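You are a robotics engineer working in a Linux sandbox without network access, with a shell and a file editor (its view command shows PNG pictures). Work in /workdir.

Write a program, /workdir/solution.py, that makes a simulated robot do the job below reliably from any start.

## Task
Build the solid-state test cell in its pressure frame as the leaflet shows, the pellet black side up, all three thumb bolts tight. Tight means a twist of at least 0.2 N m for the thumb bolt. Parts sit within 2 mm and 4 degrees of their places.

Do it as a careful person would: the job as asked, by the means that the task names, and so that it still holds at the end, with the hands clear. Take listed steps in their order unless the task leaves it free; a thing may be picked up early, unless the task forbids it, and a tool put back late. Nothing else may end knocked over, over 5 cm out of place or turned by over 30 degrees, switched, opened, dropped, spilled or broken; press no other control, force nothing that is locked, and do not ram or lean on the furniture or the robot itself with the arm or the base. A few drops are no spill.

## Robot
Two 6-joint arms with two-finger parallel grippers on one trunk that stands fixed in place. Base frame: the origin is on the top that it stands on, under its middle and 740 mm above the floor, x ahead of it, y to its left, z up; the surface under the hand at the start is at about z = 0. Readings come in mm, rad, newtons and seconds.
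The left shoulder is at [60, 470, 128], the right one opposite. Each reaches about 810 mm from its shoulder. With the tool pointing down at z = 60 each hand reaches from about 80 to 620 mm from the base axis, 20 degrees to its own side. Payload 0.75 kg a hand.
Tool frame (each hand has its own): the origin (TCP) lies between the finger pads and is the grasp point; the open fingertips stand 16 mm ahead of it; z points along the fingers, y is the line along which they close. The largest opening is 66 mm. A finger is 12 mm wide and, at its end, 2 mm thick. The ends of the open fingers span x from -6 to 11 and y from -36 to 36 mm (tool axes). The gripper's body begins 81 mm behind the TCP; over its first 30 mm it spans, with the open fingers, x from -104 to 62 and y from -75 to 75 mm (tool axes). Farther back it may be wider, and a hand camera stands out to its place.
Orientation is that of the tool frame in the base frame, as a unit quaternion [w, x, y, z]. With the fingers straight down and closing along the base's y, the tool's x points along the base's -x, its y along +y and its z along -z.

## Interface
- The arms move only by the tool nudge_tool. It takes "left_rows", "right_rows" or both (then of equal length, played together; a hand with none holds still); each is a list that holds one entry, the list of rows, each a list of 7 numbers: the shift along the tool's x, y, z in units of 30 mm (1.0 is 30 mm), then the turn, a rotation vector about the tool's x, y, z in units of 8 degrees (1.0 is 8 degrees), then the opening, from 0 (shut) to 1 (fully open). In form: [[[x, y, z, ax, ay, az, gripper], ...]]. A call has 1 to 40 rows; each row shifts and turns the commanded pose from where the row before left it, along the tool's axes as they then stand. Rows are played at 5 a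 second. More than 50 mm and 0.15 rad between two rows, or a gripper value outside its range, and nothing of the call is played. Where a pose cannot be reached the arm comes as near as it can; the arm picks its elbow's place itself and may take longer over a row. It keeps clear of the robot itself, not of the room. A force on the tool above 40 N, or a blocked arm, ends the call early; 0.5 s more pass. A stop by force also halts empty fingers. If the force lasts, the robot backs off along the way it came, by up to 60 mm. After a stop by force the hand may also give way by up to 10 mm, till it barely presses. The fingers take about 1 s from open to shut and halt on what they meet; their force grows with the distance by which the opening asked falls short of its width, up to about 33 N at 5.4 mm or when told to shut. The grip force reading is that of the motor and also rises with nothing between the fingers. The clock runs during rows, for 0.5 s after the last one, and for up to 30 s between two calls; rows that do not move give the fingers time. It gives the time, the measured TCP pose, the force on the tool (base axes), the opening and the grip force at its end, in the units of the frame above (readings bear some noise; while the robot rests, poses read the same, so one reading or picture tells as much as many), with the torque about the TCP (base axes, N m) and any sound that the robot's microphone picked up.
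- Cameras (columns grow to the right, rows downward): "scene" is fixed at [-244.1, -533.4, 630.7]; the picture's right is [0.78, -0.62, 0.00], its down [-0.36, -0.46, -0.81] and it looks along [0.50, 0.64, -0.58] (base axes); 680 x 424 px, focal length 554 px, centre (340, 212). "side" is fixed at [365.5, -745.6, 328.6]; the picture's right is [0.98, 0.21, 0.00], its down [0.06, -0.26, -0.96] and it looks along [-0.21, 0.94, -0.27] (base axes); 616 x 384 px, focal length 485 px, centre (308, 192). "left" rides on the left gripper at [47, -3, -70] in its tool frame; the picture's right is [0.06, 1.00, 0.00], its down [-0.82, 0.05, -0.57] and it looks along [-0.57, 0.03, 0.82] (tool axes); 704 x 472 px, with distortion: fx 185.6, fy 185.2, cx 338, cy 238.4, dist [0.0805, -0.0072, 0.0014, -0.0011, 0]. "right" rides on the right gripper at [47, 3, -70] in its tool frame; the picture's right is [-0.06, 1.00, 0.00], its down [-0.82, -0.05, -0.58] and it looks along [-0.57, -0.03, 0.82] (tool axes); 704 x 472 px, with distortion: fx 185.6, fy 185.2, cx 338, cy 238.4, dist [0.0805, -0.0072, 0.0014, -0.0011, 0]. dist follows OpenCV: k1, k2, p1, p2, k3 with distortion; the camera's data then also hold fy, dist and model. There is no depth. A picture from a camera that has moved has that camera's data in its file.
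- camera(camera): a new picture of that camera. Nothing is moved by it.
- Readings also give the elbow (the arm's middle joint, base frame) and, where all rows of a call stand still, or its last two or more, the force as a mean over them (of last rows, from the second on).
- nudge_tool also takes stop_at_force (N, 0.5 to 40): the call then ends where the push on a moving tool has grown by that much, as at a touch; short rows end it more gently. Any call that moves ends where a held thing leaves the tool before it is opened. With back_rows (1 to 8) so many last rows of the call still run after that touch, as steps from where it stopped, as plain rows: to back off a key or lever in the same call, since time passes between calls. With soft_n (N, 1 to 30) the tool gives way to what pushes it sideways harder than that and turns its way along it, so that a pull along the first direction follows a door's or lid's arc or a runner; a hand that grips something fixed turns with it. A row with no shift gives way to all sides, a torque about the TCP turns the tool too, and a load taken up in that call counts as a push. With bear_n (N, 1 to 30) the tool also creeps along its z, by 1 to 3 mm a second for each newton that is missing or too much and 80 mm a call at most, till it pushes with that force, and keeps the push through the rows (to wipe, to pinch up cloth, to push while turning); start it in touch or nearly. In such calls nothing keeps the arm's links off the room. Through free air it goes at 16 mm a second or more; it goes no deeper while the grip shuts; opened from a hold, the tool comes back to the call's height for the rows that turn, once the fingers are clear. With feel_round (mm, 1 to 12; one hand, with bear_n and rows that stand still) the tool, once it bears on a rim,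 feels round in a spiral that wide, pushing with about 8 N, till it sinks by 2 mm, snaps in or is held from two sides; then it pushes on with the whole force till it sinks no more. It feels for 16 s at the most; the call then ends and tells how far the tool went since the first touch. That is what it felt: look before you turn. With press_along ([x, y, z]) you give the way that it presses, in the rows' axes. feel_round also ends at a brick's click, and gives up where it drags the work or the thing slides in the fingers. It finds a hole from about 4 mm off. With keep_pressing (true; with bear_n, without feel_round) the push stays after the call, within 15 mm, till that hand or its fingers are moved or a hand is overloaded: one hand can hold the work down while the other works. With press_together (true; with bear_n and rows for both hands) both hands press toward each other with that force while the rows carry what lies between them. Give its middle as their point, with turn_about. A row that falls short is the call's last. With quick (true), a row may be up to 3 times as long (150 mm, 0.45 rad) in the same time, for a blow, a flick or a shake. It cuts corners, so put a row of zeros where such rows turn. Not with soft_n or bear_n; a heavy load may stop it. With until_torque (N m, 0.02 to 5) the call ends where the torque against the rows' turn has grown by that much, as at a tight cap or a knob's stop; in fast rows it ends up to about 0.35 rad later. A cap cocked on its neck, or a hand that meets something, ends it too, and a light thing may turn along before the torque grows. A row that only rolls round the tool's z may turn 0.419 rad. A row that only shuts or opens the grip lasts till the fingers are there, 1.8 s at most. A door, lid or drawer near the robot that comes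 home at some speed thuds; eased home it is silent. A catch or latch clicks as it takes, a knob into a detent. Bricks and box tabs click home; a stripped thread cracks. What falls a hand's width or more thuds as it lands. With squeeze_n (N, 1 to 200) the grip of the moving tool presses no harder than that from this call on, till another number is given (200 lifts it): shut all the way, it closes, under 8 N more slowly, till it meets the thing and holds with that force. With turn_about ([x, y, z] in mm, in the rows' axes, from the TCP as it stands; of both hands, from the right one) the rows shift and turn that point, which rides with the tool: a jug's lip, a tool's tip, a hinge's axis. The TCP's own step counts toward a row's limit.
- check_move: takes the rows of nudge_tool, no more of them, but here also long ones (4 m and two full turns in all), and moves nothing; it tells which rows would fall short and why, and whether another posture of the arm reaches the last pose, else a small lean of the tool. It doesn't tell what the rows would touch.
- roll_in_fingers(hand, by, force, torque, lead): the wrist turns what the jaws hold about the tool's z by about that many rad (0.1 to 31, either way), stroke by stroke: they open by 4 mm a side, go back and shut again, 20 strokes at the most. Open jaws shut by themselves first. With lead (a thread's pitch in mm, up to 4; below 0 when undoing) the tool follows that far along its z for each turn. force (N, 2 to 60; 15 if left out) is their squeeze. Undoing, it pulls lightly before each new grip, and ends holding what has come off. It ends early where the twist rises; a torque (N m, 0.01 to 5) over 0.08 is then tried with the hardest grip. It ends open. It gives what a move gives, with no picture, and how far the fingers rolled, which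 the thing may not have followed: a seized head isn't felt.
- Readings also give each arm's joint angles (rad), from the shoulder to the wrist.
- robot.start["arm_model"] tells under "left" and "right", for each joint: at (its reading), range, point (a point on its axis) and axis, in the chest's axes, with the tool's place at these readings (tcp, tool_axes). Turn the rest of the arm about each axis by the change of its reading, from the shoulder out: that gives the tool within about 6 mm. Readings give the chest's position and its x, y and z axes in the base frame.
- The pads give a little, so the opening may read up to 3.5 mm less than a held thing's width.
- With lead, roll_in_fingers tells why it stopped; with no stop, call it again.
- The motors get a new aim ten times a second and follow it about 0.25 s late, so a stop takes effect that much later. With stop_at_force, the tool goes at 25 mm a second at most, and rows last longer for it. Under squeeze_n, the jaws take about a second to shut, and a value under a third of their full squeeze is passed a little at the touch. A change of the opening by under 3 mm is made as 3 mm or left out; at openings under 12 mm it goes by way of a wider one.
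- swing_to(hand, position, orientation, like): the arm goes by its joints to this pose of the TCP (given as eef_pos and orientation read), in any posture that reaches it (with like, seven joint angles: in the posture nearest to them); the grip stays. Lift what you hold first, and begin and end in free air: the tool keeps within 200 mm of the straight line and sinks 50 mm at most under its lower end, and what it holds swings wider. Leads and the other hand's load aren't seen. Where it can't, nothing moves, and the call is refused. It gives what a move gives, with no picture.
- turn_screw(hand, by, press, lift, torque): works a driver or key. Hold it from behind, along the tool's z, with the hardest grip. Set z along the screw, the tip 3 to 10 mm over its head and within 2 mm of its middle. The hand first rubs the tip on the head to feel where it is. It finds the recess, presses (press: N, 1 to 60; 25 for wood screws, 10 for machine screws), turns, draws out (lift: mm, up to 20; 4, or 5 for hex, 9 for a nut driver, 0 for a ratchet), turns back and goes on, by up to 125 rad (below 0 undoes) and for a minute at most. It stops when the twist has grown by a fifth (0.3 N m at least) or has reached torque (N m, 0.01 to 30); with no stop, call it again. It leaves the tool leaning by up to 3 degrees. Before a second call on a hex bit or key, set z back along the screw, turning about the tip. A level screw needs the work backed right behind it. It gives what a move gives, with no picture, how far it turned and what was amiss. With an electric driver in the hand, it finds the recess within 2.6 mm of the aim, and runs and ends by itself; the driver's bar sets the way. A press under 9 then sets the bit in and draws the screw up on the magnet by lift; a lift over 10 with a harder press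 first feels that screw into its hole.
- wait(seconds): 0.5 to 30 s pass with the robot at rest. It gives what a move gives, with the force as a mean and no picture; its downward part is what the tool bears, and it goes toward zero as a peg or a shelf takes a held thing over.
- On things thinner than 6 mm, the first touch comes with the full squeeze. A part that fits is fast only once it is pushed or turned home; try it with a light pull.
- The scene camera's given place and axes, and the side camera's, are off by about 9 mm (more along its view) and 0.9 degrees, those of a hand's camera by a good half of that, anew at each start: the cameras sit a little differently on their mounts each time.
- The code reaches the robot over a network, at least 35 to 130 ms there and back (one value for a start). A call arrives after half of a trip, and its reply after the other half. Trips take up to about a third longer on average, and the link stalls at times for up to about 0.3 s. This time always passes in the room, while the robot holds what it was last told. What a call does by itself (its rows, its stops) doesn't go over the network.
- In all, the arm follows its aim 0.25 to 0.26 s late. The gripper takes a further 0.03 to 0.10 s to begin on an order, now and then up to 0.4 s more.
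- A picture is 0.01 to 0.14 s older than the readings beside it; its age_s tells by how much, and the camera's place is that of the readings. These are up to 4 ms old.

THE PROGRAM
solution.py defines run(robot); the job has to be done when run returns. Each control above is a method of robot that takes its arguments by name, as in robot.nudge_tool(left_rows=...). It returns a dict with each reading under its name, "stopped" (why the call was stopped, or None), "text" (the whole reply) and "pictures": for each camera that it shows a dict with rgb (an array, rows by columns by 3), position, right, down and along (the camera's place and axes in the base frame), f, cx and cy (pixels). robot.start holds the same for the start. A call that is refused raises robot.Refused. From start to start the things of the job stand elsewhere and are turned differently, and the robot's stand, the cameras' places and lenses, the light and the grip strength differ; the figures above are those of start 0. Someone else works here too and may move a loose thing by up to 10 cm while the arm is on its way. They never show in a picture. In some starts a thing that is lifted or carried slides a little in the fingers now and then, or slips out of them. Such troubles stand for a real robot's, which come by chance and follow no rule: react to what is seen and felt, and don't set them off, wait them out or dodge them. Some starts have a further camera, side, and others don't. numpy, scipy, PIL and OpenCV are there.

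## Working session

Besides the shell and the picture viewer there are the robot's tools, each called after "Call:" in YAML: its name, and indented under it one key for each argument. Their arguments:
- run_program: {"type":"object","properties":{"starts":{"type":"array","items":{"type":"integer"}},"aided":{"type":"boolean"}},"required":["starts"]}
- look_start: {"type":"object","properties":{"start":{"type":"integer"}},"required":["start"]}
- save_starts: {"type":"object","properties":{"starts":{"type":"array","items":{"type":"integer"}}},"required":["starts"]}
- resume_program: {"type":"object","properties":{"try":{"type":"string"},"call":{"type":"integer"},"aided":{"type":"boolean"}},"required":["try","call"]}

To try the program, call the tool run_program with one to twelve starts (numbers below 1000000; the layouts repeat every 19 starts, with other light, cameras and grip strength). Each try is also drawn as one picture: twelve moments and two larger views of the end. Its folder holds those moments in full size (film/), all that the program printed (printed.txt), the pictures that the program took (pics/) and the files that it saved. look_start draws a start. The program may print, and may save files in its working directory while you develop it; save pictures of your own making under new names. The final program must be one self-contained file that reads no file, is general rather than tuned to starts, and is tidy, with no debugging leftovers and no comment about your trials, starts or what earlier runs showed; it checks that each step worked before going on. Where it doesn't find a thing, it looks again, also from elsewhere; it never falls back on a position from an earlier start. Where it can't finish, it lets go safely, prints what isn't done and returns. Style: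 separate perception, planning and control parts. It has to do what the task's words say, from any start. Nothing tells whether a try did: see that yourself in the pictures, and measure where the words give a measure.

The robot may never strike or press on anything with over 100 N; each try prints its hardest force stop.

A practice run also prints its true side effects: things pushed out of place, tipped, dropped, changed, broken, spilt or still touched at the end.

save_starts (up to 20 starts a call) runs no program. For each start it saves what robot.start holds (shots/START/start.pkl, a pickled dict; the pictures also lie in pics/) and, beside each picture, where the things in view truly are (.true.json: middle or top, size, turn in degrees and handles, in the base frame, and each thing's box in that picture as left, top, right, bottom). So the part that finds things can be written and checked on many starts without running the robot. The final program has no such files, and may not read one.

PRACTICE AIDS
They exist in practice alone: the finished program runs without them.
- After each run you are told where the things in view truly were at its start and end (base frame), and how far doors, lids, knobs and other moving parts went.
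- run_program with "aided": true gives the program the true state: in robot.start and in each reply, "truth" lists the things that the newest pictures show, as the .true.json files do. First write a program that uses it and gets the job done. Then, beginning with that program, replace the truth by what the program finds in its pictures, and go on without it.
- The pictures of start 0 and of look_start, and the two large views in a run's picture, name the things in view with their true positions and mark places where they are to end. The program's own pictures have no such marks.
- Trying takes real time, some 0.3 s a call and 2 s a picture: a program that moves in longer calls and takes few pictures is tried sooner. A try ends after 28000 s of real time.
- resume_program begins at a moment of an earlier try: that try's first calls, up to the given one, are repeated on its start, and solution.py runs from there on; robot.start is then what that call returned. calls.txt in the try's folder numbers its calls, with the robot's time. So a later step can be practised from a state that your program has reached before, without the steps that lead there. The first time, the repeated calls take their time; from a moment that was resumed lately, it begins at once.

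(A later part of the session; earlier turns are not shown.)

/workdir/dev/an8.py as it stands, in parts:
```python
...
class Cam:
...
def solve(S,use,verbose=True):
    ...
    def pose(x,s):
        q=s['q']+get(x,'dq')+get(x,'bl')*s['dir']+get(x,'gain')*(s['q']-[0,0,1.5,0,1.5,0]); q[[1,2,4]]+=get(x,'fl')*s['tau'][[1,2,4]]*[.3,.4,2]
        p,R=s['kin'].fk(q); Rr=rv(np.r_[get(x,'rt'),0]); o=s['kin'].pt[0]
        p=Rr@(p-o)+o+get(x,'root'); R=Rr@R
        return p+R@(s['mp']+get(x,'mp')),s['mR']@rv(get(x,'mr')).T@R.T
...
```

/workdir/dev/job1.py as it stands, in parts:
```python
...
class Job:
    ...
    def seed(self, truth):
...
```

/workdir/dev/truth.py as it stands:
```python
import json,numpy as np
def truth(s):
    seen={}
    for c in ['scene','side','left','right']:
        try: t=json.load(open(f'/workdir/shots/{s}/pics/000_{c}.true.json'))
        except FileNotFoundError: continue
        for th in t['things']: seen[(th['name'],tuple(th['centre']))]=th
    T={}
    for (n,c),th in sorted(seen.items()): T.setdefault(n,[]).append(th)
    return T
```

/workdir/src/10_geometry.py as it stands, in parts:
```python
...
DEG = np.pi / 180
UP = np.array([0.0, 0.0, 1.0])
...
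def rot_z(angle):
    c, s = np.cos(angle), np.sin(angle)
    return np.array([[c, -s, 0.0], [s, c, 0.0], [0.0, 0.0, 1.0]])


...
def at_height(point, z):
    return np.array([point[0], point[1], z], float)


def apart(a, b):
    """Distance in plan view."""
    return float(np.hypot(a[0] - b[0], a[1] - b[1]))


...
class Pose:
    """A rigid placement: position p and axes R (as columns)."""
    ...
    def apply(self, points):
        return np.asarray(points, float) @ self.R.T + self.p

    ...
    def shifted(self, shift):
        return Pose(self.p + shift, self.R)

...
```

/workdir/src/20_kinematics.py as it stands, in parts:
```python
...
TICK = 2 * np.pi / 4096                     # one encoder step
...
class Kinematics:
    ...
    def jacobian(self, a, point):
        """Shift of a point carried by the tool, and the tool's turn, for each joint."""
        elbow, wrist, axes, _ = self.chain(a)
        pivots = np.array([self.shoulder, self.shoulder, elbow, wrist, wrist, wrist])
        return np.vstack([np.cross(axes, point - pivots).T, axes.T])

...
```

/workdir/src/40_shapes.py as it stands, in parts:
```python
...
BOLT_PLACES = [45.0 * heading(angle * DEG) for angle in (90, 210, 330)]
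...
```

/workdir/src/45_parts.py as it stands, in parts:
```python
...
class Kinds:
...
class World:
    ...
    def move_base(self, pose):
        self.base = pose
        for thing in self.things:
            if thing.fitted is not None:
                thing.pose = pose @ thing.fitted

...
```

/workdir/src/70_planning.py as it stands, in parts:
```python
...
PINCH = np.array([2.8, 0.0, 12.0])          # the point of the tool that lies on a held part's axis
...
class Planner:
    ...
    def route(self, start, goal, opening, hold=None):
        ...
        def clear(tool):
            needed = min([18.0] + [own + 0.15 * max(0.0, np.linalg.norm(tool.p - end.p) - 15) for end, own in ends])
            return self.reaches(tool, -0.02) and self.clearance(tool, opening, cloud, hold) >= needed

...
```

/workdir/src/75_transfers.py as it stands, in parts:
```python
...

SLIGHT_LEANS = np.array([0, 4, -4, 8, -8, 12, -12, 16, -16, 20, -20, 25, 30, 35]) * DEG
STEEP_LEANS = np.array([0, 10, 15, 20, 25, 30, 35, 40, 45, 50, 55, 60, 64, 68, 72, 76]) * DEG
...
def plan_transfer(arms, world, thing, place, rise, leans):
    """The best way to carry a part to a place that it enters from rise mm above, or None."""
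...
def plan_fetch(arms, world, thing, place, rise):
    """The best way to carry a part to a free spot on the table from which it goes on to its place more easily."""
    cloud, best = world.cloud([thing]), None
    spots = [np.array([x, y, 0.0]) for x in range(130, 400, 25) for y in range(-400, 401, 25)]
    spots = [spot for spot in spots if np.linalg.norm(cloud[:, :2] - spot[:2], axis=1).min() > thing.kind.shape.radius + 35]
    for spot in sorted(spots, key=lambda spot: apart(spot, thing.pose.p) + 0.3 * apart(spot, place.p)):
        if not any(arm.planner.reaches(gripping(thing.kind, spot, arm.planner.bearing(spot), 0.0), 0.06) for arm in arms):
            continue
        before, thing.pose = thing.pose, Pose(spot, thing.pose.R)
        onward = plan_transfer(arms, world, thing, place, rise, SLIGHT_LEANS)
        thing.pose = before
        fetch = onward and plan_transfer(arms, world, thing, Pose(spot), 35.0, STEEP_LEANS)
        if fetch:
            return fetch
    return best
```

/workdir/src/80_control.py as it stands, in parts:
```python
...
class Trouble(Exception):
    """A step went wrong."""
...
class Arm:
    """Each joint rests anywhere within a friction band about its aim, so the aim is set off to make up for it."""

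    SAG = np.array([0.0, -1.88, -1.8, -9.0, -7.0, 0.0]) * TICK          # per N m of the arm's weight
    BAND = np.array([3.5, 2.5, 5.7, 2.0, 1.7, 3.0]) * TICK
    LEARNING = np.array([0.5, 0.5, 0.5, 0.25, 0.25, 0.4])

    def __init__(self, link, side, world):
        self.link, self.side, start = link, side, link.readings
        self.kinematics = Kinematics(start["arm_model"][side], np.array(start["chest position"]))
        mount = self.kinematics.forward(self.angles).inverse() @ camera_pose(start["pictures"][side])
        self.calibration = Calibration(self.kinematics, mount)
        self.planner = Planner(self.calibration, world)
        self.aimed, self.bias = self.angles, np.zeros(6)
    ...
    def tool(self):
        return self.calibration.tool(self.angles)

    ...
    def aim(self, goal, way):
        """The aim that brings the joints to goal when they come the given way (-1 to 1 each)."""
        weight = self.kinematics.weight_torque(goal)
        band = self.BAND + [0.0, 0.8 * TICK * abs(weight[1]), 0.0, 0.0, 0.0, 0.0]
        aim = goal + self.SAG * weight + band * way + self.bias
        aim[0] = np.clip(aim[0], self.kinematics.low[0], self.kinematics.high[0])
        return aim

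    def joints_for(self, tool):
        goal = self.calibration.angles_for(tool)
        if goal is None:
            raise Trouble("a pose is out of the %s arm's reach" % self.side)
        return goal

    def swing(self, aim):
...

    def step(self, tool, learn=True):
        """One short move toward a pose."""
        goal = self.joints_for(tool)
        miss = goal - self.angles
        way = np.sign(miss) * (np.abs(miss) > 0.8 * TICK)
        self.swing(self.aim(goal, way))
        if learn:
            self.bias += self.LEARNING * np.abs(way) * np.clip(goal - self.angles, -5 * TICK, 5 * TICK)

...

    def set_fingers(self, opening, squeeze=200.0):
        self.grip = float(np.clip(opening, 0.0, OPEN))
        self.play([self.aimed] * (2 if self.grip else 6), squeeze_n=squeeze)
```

View /workdir/tmp/a.png

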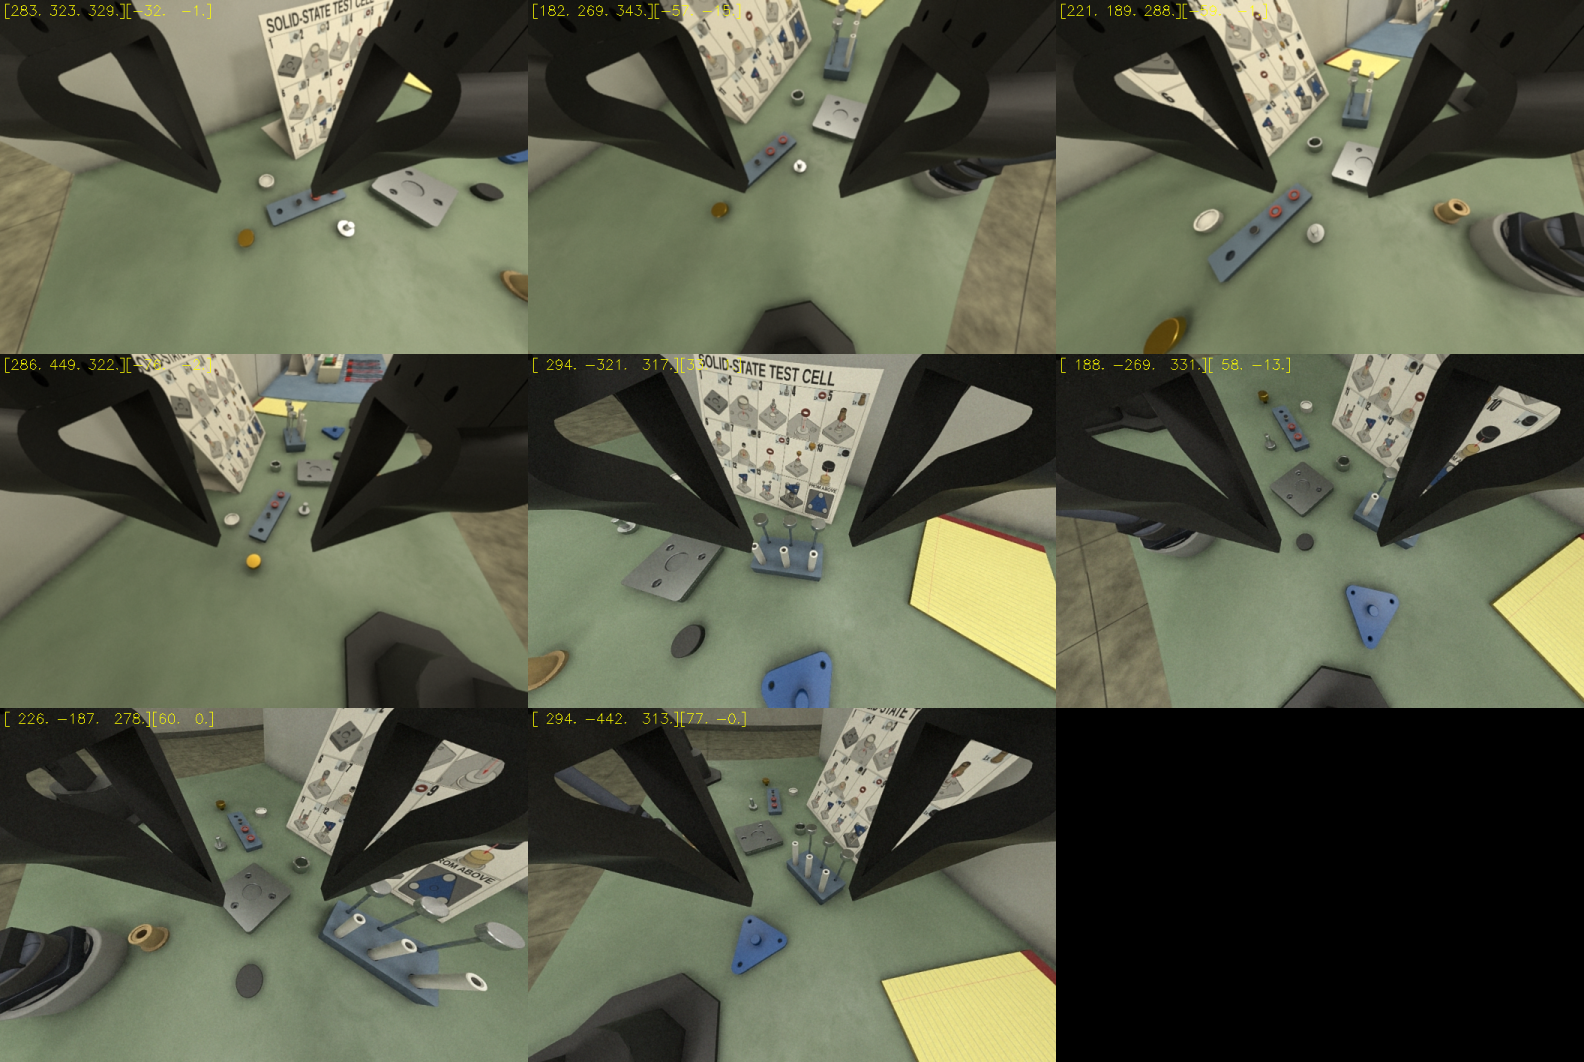

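View /workdir/tmp/b.png

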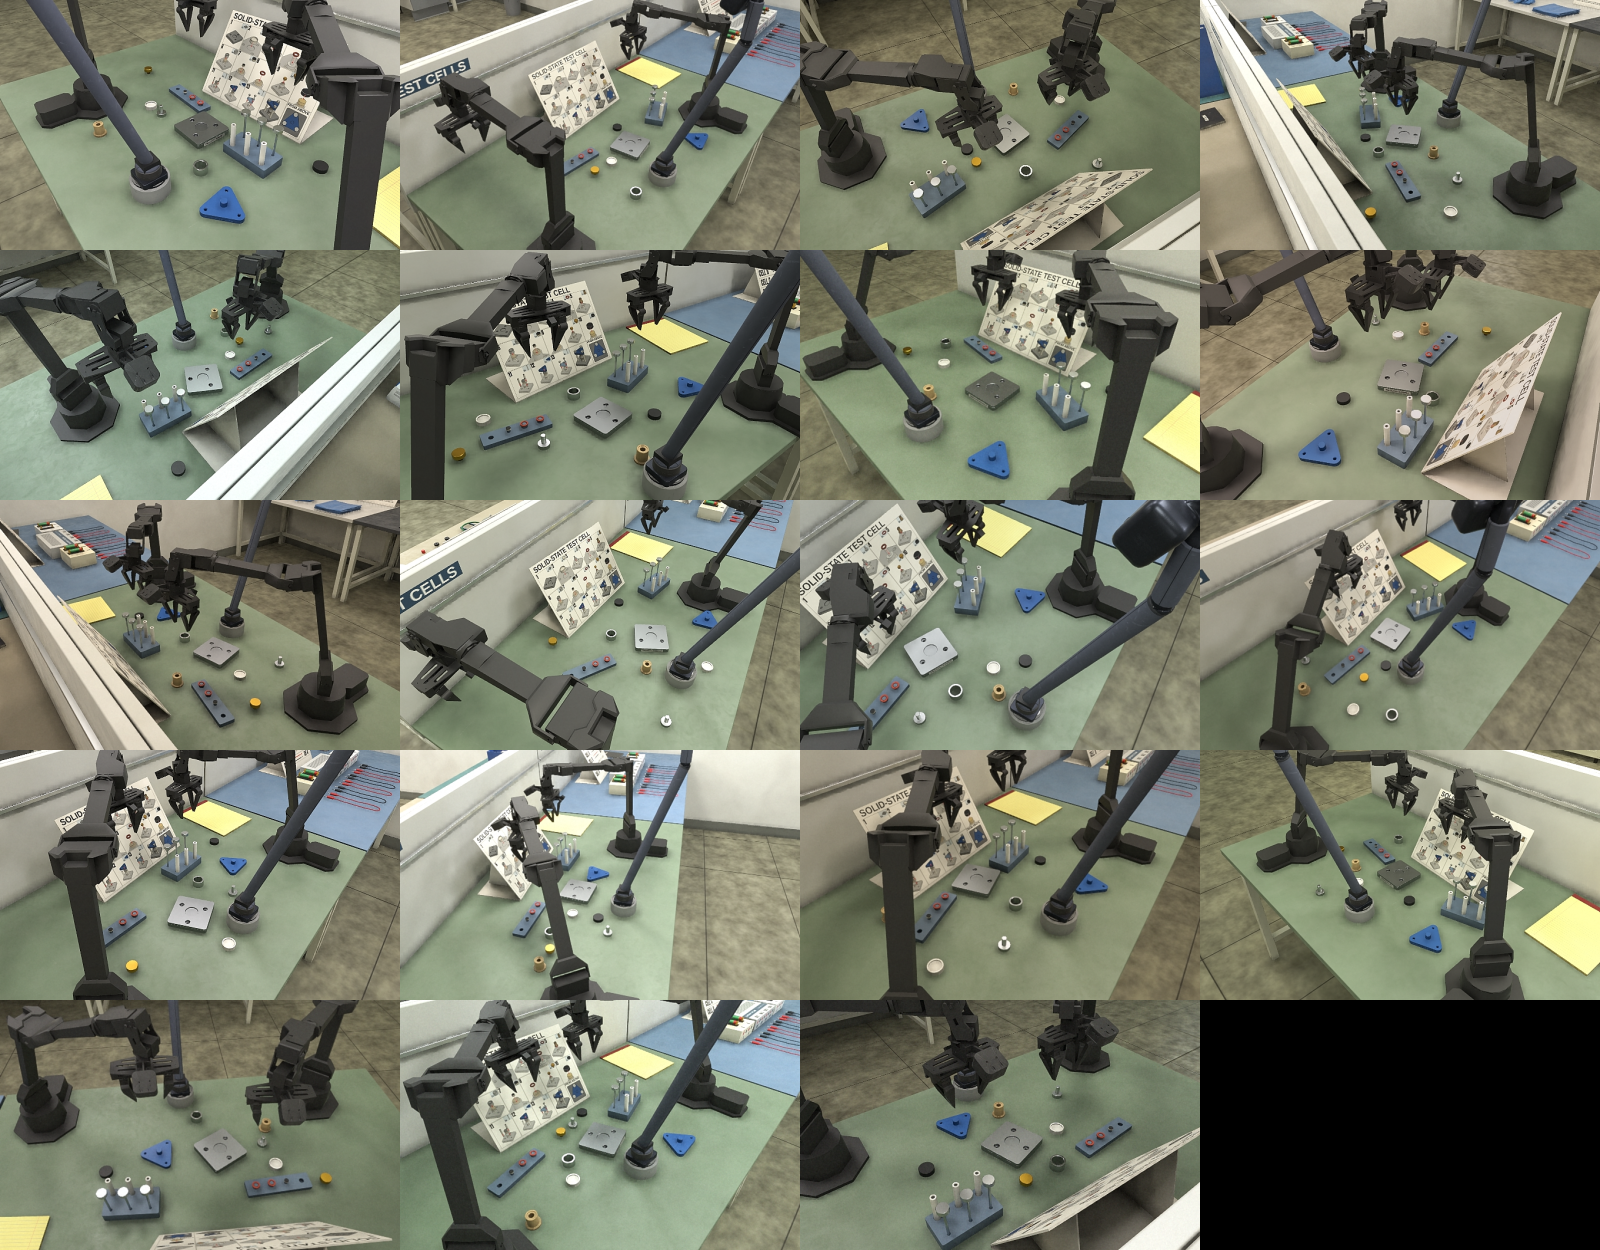

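```bash
cd /workdir; cat > dev/an26.py <<'E'
exec(open('dev/load.py').read()); exec(open('dev/truth.py').read())
SH=[np.array([60,470.]),np.array([60,-470.])]
def margin(P,z):
    best=-1e3
    for s in SH:
        d=P[...,:2]-s; r=np.linalg.norm(d,axis=-1); b=np.abs(np.arctan2(d[...,1],d[...,0]))
        best=np.maximum(best,np.minimum(r*np.sin(76.3*DEG-b),np.sqrt(600**2-(z+200-128)**2)-r))
    return best
for s in range(19):
    T=truth(s); t=T['pressure frame base'][0]; c=np.array(t['centre'])*[1,1,0]; y=t['yaw']*DEG
    def m(dx,dy,dyaw): return min(margin(Pose(c+[dx,dy,0],rot_z(y+dyaw)).apply(np.array(BOLT_PLACES)),140).min(),margin(c+[dx,dy,0],100))
    G=[(r*np.cos(a),r*np.sin(a)) for r in(15,30,44) for a in np.arange(0,6.28,.2)]
    b1=max((m(*g,0),g) for g in G); b2=max((m(*g,a*DEG),g,a) for g in G for a in range(-24,25,6))
    print(s,c[:2],'now %.0f'%m(0,0,0),'| shift %.0f'%b1[0],np.round(b1[1]),'| +turn %.0f'%b2[0],np.round(b2[1]),b2[2],'| right dist',np.round([apart(p,SH[1]) for p in Pose(c,rot_z(y)).apply(np.array(BOLT_PLACES))]))
E
python3 dev/an26.py
```

```text
0 [244. 105.] now 49 | shift 93 [43.  9.] | +turn 102 [43.  9.] 24 | right dist [646. 571. 597.]
1 [186. -66.] now -9 | shift 35 [ 42. -12.] | +turn 47 [ 42. -12.] -24 | right dist [444. 450. 378.]
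2 [210.  23.] now 18 | shift 62 [43.  9.] | +turn 62 [43.  9.] 0 | right dist [539. 539. 470.]
3 [225.   6.] now 24 | shift 66 [36. 25.] | +turn 66 [36. 25.] -6 | right dist [522. 459. 533.]
4 [210. -86.] now 25 | shift 69 [ 42. -12.] | +turn 75 [ 42. -12.] -12 | right dist [368. 429. 443.]
5 [272. -32.] now 50 | shift 68 [  4. -44.] | +turn 78 [ -5. -44.] 24 | right dist [460. 471. 531.]
6 [234. -20.] now 38 | shift 66 [ 34. -28.] | +turn 68 [ 21. -39.] -18 | right dist [503. 510. 438.]
7 [284.  17.] now 27 | shift 69 [-10.  43.] | +turn 73 [-10.  43.] 12 | right dist [570. 493. 548.]
8 [146.  86.] now -31 | shift 13 [43.  9.] | +turn 13 [43.  9.] 0 | right dist [582. 590. 518.]
9 [ 154. -108.] now -39 | shift 5 [ 42. -12.] | +turn 13 [ 42. -12.] 24 | right dist [342. 417. 368.]
10 [341. -12.] now 15 | shift 49 [-43. -11.] | +turn 56 [-44.  -3.] -18 | right dist [546. 573. 496.]
11 [177. -76.] now -24 | shift 20 [ 42. -12.] | +turn 25 [ 42. -12.] -24 | right dist [371. 449. 416.]
12 [140.  78.] now -50 | shift -6 [43.  9.] | +turn 5 [43.  9.] 18 | right dist [593. 515. 557.]
13 [199. -55.] now 2 | shift 46 [ 42. -12.] | +turn 56 [ 42. -12.] 24 | right dist [482. 408. 427.]
14 [296.   0.] now 46 | shift 61 [ -7. -13.] | +turn 65 [-24. -18.] 12 | right dist [496. 515. 570.]
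15 [233.  55.] now 38 | shift 81 [41. 17.] | +turn 86 [36. 25.] 12 | right dist [567. 585. 509.]
16 [262. 109.] now 79 | shift 116 [31. 32.] | +turn 124 [36. 25.] -24 | right dist [647. 624. 571.]
17 [159. -12.] now -44 | shift -0 [43.  9.] | +turn 15 [44. -4.] -24 | right dist [493. 492. 424.]
18 [289. -37.] now 38 | shift 78 [ -5. -44.] | +turn 88 [ -5. -44.] -18 | right dist [523. 503. 447.]
```

```bash
cd /workdir; python3 - <<'E'
s=open('src/80_control.py').read()
s=s.replace("BAND = np.array([3.5, 2.5, 5.7, 2.0, 1.7, 3.0]) * TICK","BAND = np.array([2.8, 2.2, 4.4, 0.6, 0.2, 2.2]) * TICK")
s=s.replace("LEARNING = np.array([0.5, 0.5, 0.5, 0.25, 0.25, 0.4])","LEARNING = np.array([0.4, 0.4, 0.4, 0.2, 0.2, 0.3])\n    STUCK = np.array([1.5, 0.9, 1.3, 0.0, 0.0, 3.0]) * TICK               # a joint this near is left alone")
a=s.index("    def step(self"); b=s.index("    def set_fingers")
s=s[:a]+'''    def step(self, tool, point=PINCH, press=0.0, learn=True):
        """One short move that brings a point of the tool to where that pose has it, pressing down with press N.

        The wrist, which has little friction, makes up for the joints that are left alone."""
        goal, now = self.joints_for(tool), self.angles
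        slopes = self.kinematics.jacobian(goal, tool.apply(point))[:3]
        way = np.sign(goal - now) * (np.abs(goal - now) > self.STUCK)
        left = (goal - now) * (way == 0)
        goal -= left
        wrist = slopes[:, 3:5]
        goal[3:5] += np.linalg.solve(wrist.T @ wrist + 40.0 ** 2 * np.eye(2), wrist.T @ (slopes @ left))
        torque = -1e-3 * press * slopes[2]
        if press:
            way[1:3] = np.sign(torque[1:3])
        self.swing(self.aim(goal, way) - self.SAG * torque)
        if learn:
            self.bias += self.LEARNING * np.abs(way) * np.clip(goal - self.angles, -4 * TICK, 4 * TICK)

    def miss(self, tool, point):
        return self.tool.apply(point) - tool.apply(point)

    def settle(self, tool, tolerance, point=PINCH, tries=7):
        """Corrects until the given point of the tool is where that pose has it."""
        for _ in range(tries):
            miss = self.miss(tool, point)
            if np.hypot(miss[0], miss[1]) < tolerance and abs(miss[2]) < max(0.7, tolerance):
                return
            if np.linalg.norm(miss) > 12.0:
                raise Trouble("the %s hand is held back by something" % self.side)
            self.step(tool, point)

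    def lower(self, tool, point, press, stride=1.3):
        """Down to a pose in short steps, or until something bears press N. Returns the height that is left."""
        pressing = 0.0
        while True:
            height = self.miss(tool, point)[2]
            if height < 0.4 or pressing > press:
                return height
            drop = min(stride, height) if not pressing else 0.3
            self.step(tool.shifted(UP * (height - drop)), point, pressing, learn=False)
            sunk = height - self.miss(tool, point)[2]
            pressing = pressing + 1.5 if sunk < 0.45 else max(0.0, pressing - 1.5 * sunk)

'''+s[b:]
open('src/80_control.py','w').write(s)
s=open('src/70_planning.py').read()
s=s.replace("max(0.0, np.linalg.norm(tool.p - end.p) - 15)","max(0.0, apart(tool.p, end.p) - 15)")
open('src/70_planning.py','w').write(s)
s=open('src/75_transfers.py').read()
s=s.replace("25, 30, 35]) * DEG","25, 30, 35, 40, 45]) * DEG")
open('src/75_transfers.py','w').write(s)
E
cat > dev/an27.py <<'E'
exec(open('dev/load.py').read()); exec(open('dev/truth.py').read()); exec(open('dev/job1.py').read().split('MOVES=[]')[0])
import time
class R: pass
for s in map(int,sys.argv[1:]):
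    r=R(); r.start=pickle.load(open(f'shots/{s}/start.pkl','rb')); j=Job(r); tr=truth(s); tr2=truth(s+19)
    for n in tr2:
        if len(tr.get(n,[]))<len(tr2[n]): tr[n]=tr2[n]
    j.seed([t for v in tr.values() for t in v]); w=j.world; out=[]; t0=time.time()
    todo=[(k,np.zeros(3)) for k in (Kinds.cup,Kinds.steel_piston,Kinds.lower_ring,Kinds.body,Kinds.jacket,Kinds.pellet,Kinds.upper_ring,Kinds.brass_piston,Kinds.cap)]+[(Kinds.sleeve,p) for p in BOLT_PLACES]+[(Kinds.plate,np.zeros(3))]+[(Kinds.bolt,p) for p in BOLT_PLACES]
    for k,p in todo:
        c=[t for t in w.things if t.kind is k and t.fitted is None]
        if not c: out.append(k.name+' MISSING'); continue
        th=max(c,key=lambda t:t.pose.p[1]); loc=Pose(at_height(p,k.seat)); place=w.base@loc; rise=k.entry-k.seat+18
        t=plan_transfer(j.arms,w,th,place,rise,SLIGHT_LEANS if k in(Kinds.sleeve,Kinds.bolt) else SLIGHT_LEANS[:9]); nm=k.name.split()[-1][:4]
        if t: out.append('%s:%s%d'%(nm,t.arm.side[0],round(t.lean/DEG)))
        else:
            t=plan_fetch(j.arms,w,th,place,rise); out.append('%s:F%s%d'%(nm,t.arm.side[0],round(t.lean/DEG)) if t else nm+':NONE')
        th.fitted=loc; w.move_base(w.base)
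    print(s,' '.join(out),'%.0fs'%(time.time()-t0),flush=True)
E
sed -i 's/^    for spot in sorted(spots, key=lambda spot: apart(spot, thing.pose.p) + 0.3 \* apart(spot, place.p)):/    if not any(arm.planner.grips(thing.kind, thing.pose.p, STEEP_LEANS, 35.0, spread(thing.kind), cloud) for arm in arms):\n        return None\n&/' src/75_transfers.py
(timeout 550 python3 dev/an27.py 0 1 2 3 4 5 6 7 8 9 > tmp/o1.txt 2>&1 &) ; timeout 550 python3 dev/an27.py 10 11 12 13 14 15 16 17 18 > tmp/o2.txt 2>&1; sleep 15; cat tmp/o1.txt tmp/o2.txt
```

```text
0 cup:l0 pist:l0 ring:l0 body:Fl35 jack:r16 pell:l0 ring:l0 pist:l0 cap:r16 slee:l0 slee:l-8 slee:r16 plat:r16 bolt:l4 bolt:l16 bolt:l30 3s
1 cup:r-4 pist:l-4 ring:r4 body:l-4 jack:Fl35 pell:l-4 ring:l-4 pist:l-4 cap:r0 slee:r0 slee:r8 slee:r0 plat:Fr35 bolt:r0 bolt:r-4 bolt:r0 2s
2 cup:l0 pist:l0 ring:l0 body:Fl30 jack:l0 pell:l0 ring:l0 pist:r0 cap:r0 slee:r0 slee:r8 slee:r0 plat:Fr35 bolt:r12 bolt:r16 bolt:r0 2s
3 cup:l0 pist:l0 ring:l0 body:l0 jack:l0 pell:l0 ring:l0 pist:l0 cap:r0 slee:r0 slee:r0 slee:r0 plat:r-8 bolt:r12 bolt:r0 bolt:r12 1s
4 cup:l0 pist:l4 ring:r0 body:Fl55 jack:Fl20 pell:l4 ring:l4 pist:l8 cap:r0 slee:r0 slee:r0 slee:r0 plat:NONE bolt:r0 bolt:r0 bolt:r0 2s
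5 cup:l0 pist:l0 ring:l0 body:Fr30 jack:r0 pell:l0 ring:l0 pist:l0 cap:r0 slee:r0 slee:r0 slee:r0 plat:r0 bolt:r0 bolt:r0 bolt:r12 2s
6 cup:l0 pist:l-8 ring:l0 body:Fl25 jack:l0 pell:l0 ring:l0 pist:l0 cap:r0 slee:r0 slee:r0 slee:r0 plat:Fr25 bolt:r4 bolt:r4 bolt:r0 2s
7 cup:l0 pist:Fl25 ring:l0 body:l0 jack:r0 pell:l0 ring:l0 pist:l0 cap:r0 slee:r4 slee:r0 slee:r0 plat:r0 bolt:r20 bolt:r0 bolt:r16 2s
8 cup:l-4 pist:Fl30 ring:l-4 body:l-4 jack:l-4 pell:l-4 ring:l-4 pist:l-4 cap:r-16 slee:l16 slee:l30 slee:r20 plat:r-16 bolt:l20 bolt:l35 bolt:r20 4s
9 cup:NONE pist:Fl50 ring:r4 body:Fl20 jack:r0 pell:l-16 ring:r12 pist:Fl0 cap:r0 slee:r0 slee:r0 slee:r16 plat:Fr35 bolt:r0 bolt:r0 bolt:r-12 4s
10 cup:r-4 pist:l0 ring:l0 body:Fr30 jack:l0 pell:l0 ring:l0 pist:l0 cap:Fr20 slee:r0 slee:r4 slee:r0 plat:r0 bolt:r16 bolt:r25 bolt:r0 2s
11 cup:Fl25 pist:l-8 ring:r0 body:l-8 jack:Fl72 pell:l-8 ring:l-8 pist:l-12 cap:Fl25 slee:r0 slee:r0 slee:r-8 plat:Fr40 bolt:r0 bolt:r0 bolt:r-8 3s
12 cup:Fl55 pist:Fr20 ring:l-8 body:l-8 jack:l8 pell:l-8 ring:l-8 pist:l-8 cap:Fr0 slee:l16 slee:l25 slee:r-4 plat:Fr0 bolt:l12 bolt:l25 bolt:r20 7s
13 cup:l0 pist:Fl35 ring:l0 body:l0 jack:l0 pell:l0 ring:l0 pist:l0 cap:Fl25 slee:r0 slee:r-4 slee:r0 plat:r0 bolt:r0 bolt:r-4 bolt:r0 2s
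14 cup:l0 pist:Fl20 ring:l0 body:l0 jack:l-12 pell:l0 ring:l0 pist:l0 cap:r0 slee:r0 slee:r0 slee:r4 plat:Fr40 bolt:r0 bolt:r8 bolt:r20 2s
15 cup:l-16 pist:Fl60 ring:l0 body:l0 jack:l0 pell:l0 ring:l0 pist:l0 cap:r0 slee:r0 slee:r8 slee:r0 plat:r12 bolt:r20 bolt:r25 bolt:r8 2s
16 cup:l0 pist:l0 ring:l0 body:l0 jack:l-16 pell:l0 ring:l0 pist:l0 cap:r16 slee:l30 slee:l45 slee:r4 plat:l4 bolt:l40 bolt:r35 bolt:r20 3s
17 cup:l-8 pist:r-8 ring:l-8 body:l-8 jack:l-8 pell:l-8 ring:l-8 pist:r8 cap:r-8 slee:r0 slee:r20 slee:r12 plat:Fr60 bolt:r0 bolt:r-20 bolt:r-4 4s
18 cup:l0 pist:l0 ring:l0 body:l8 jack:l4 pell:l0 ring:l0 pist:r0 cap:r0 slee:r0 slee:r0 slee:r0 plat:r8 bolt:r12 bolt:r4 bolt:r0 2s
```

```bash
cd /workdir && ls && ls src dev runs | head -120 && wc -l src/*.py dev/job1.py
```

```text
__pycache__
dev
pics
runs
shots
solution.py
src
start0
tmp
dev:
an1.py
an10.py
an11.py
an12.py
an13.py
an14.py
an15.py
an16.py
an17.py
an18.py
an19.py
an2.py
an20.py
an21.py
an22.py
an23.py
an24.py
an25.py
an26.py
an27.py
an2b.py
an3.py
an4.py
an5.py
an6.py
an7.py
an8.py
an9.py
base_lib.py
data.py
e1.py
e10.py
e11.py
e12.py
e2.py
e3.py
e4.py
e5.py
e6.py
e7.py
e8.py
e9.py
fit0.py
geo.py
job1.py
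lay.py
load.py
mk.sh
truth.py
v1.py
v2.py

runs:
002_start16
003_start0
004_start0
005_start0
006_start0
006_start6
006_start8
007_start0
007_start6
007_start8
008_start4
010_start4
011_start0
011_start10
011_start14
011_start16
011_start5
011_start7
012_start0
013_start0
013_start5
013_start7
014_start5
015_start5
016_start5
017_start5
018_start5
019_start3
019_start5
019_start7
020_start2
020_start3
020_start5
020_start7

src:
10_geometry.py
20_kinematics.py
30_picture.py
40_shapes.py
45_parts.py
50_calibration.py
70_planning.py
75_transfers.py
80_control.py
   97 src/10_geometry.py
   79 src/20_kinematics.py
  162 src/30_picture.py
  160 src/40_shapes.py
   65 src/45_parts.py
   83 src/50_calibration.py
  171 src/70_planning.py
   66 src/75_transfers.py
  183 src/80_control.py
  198 dev/job1.py
 1264 total
```

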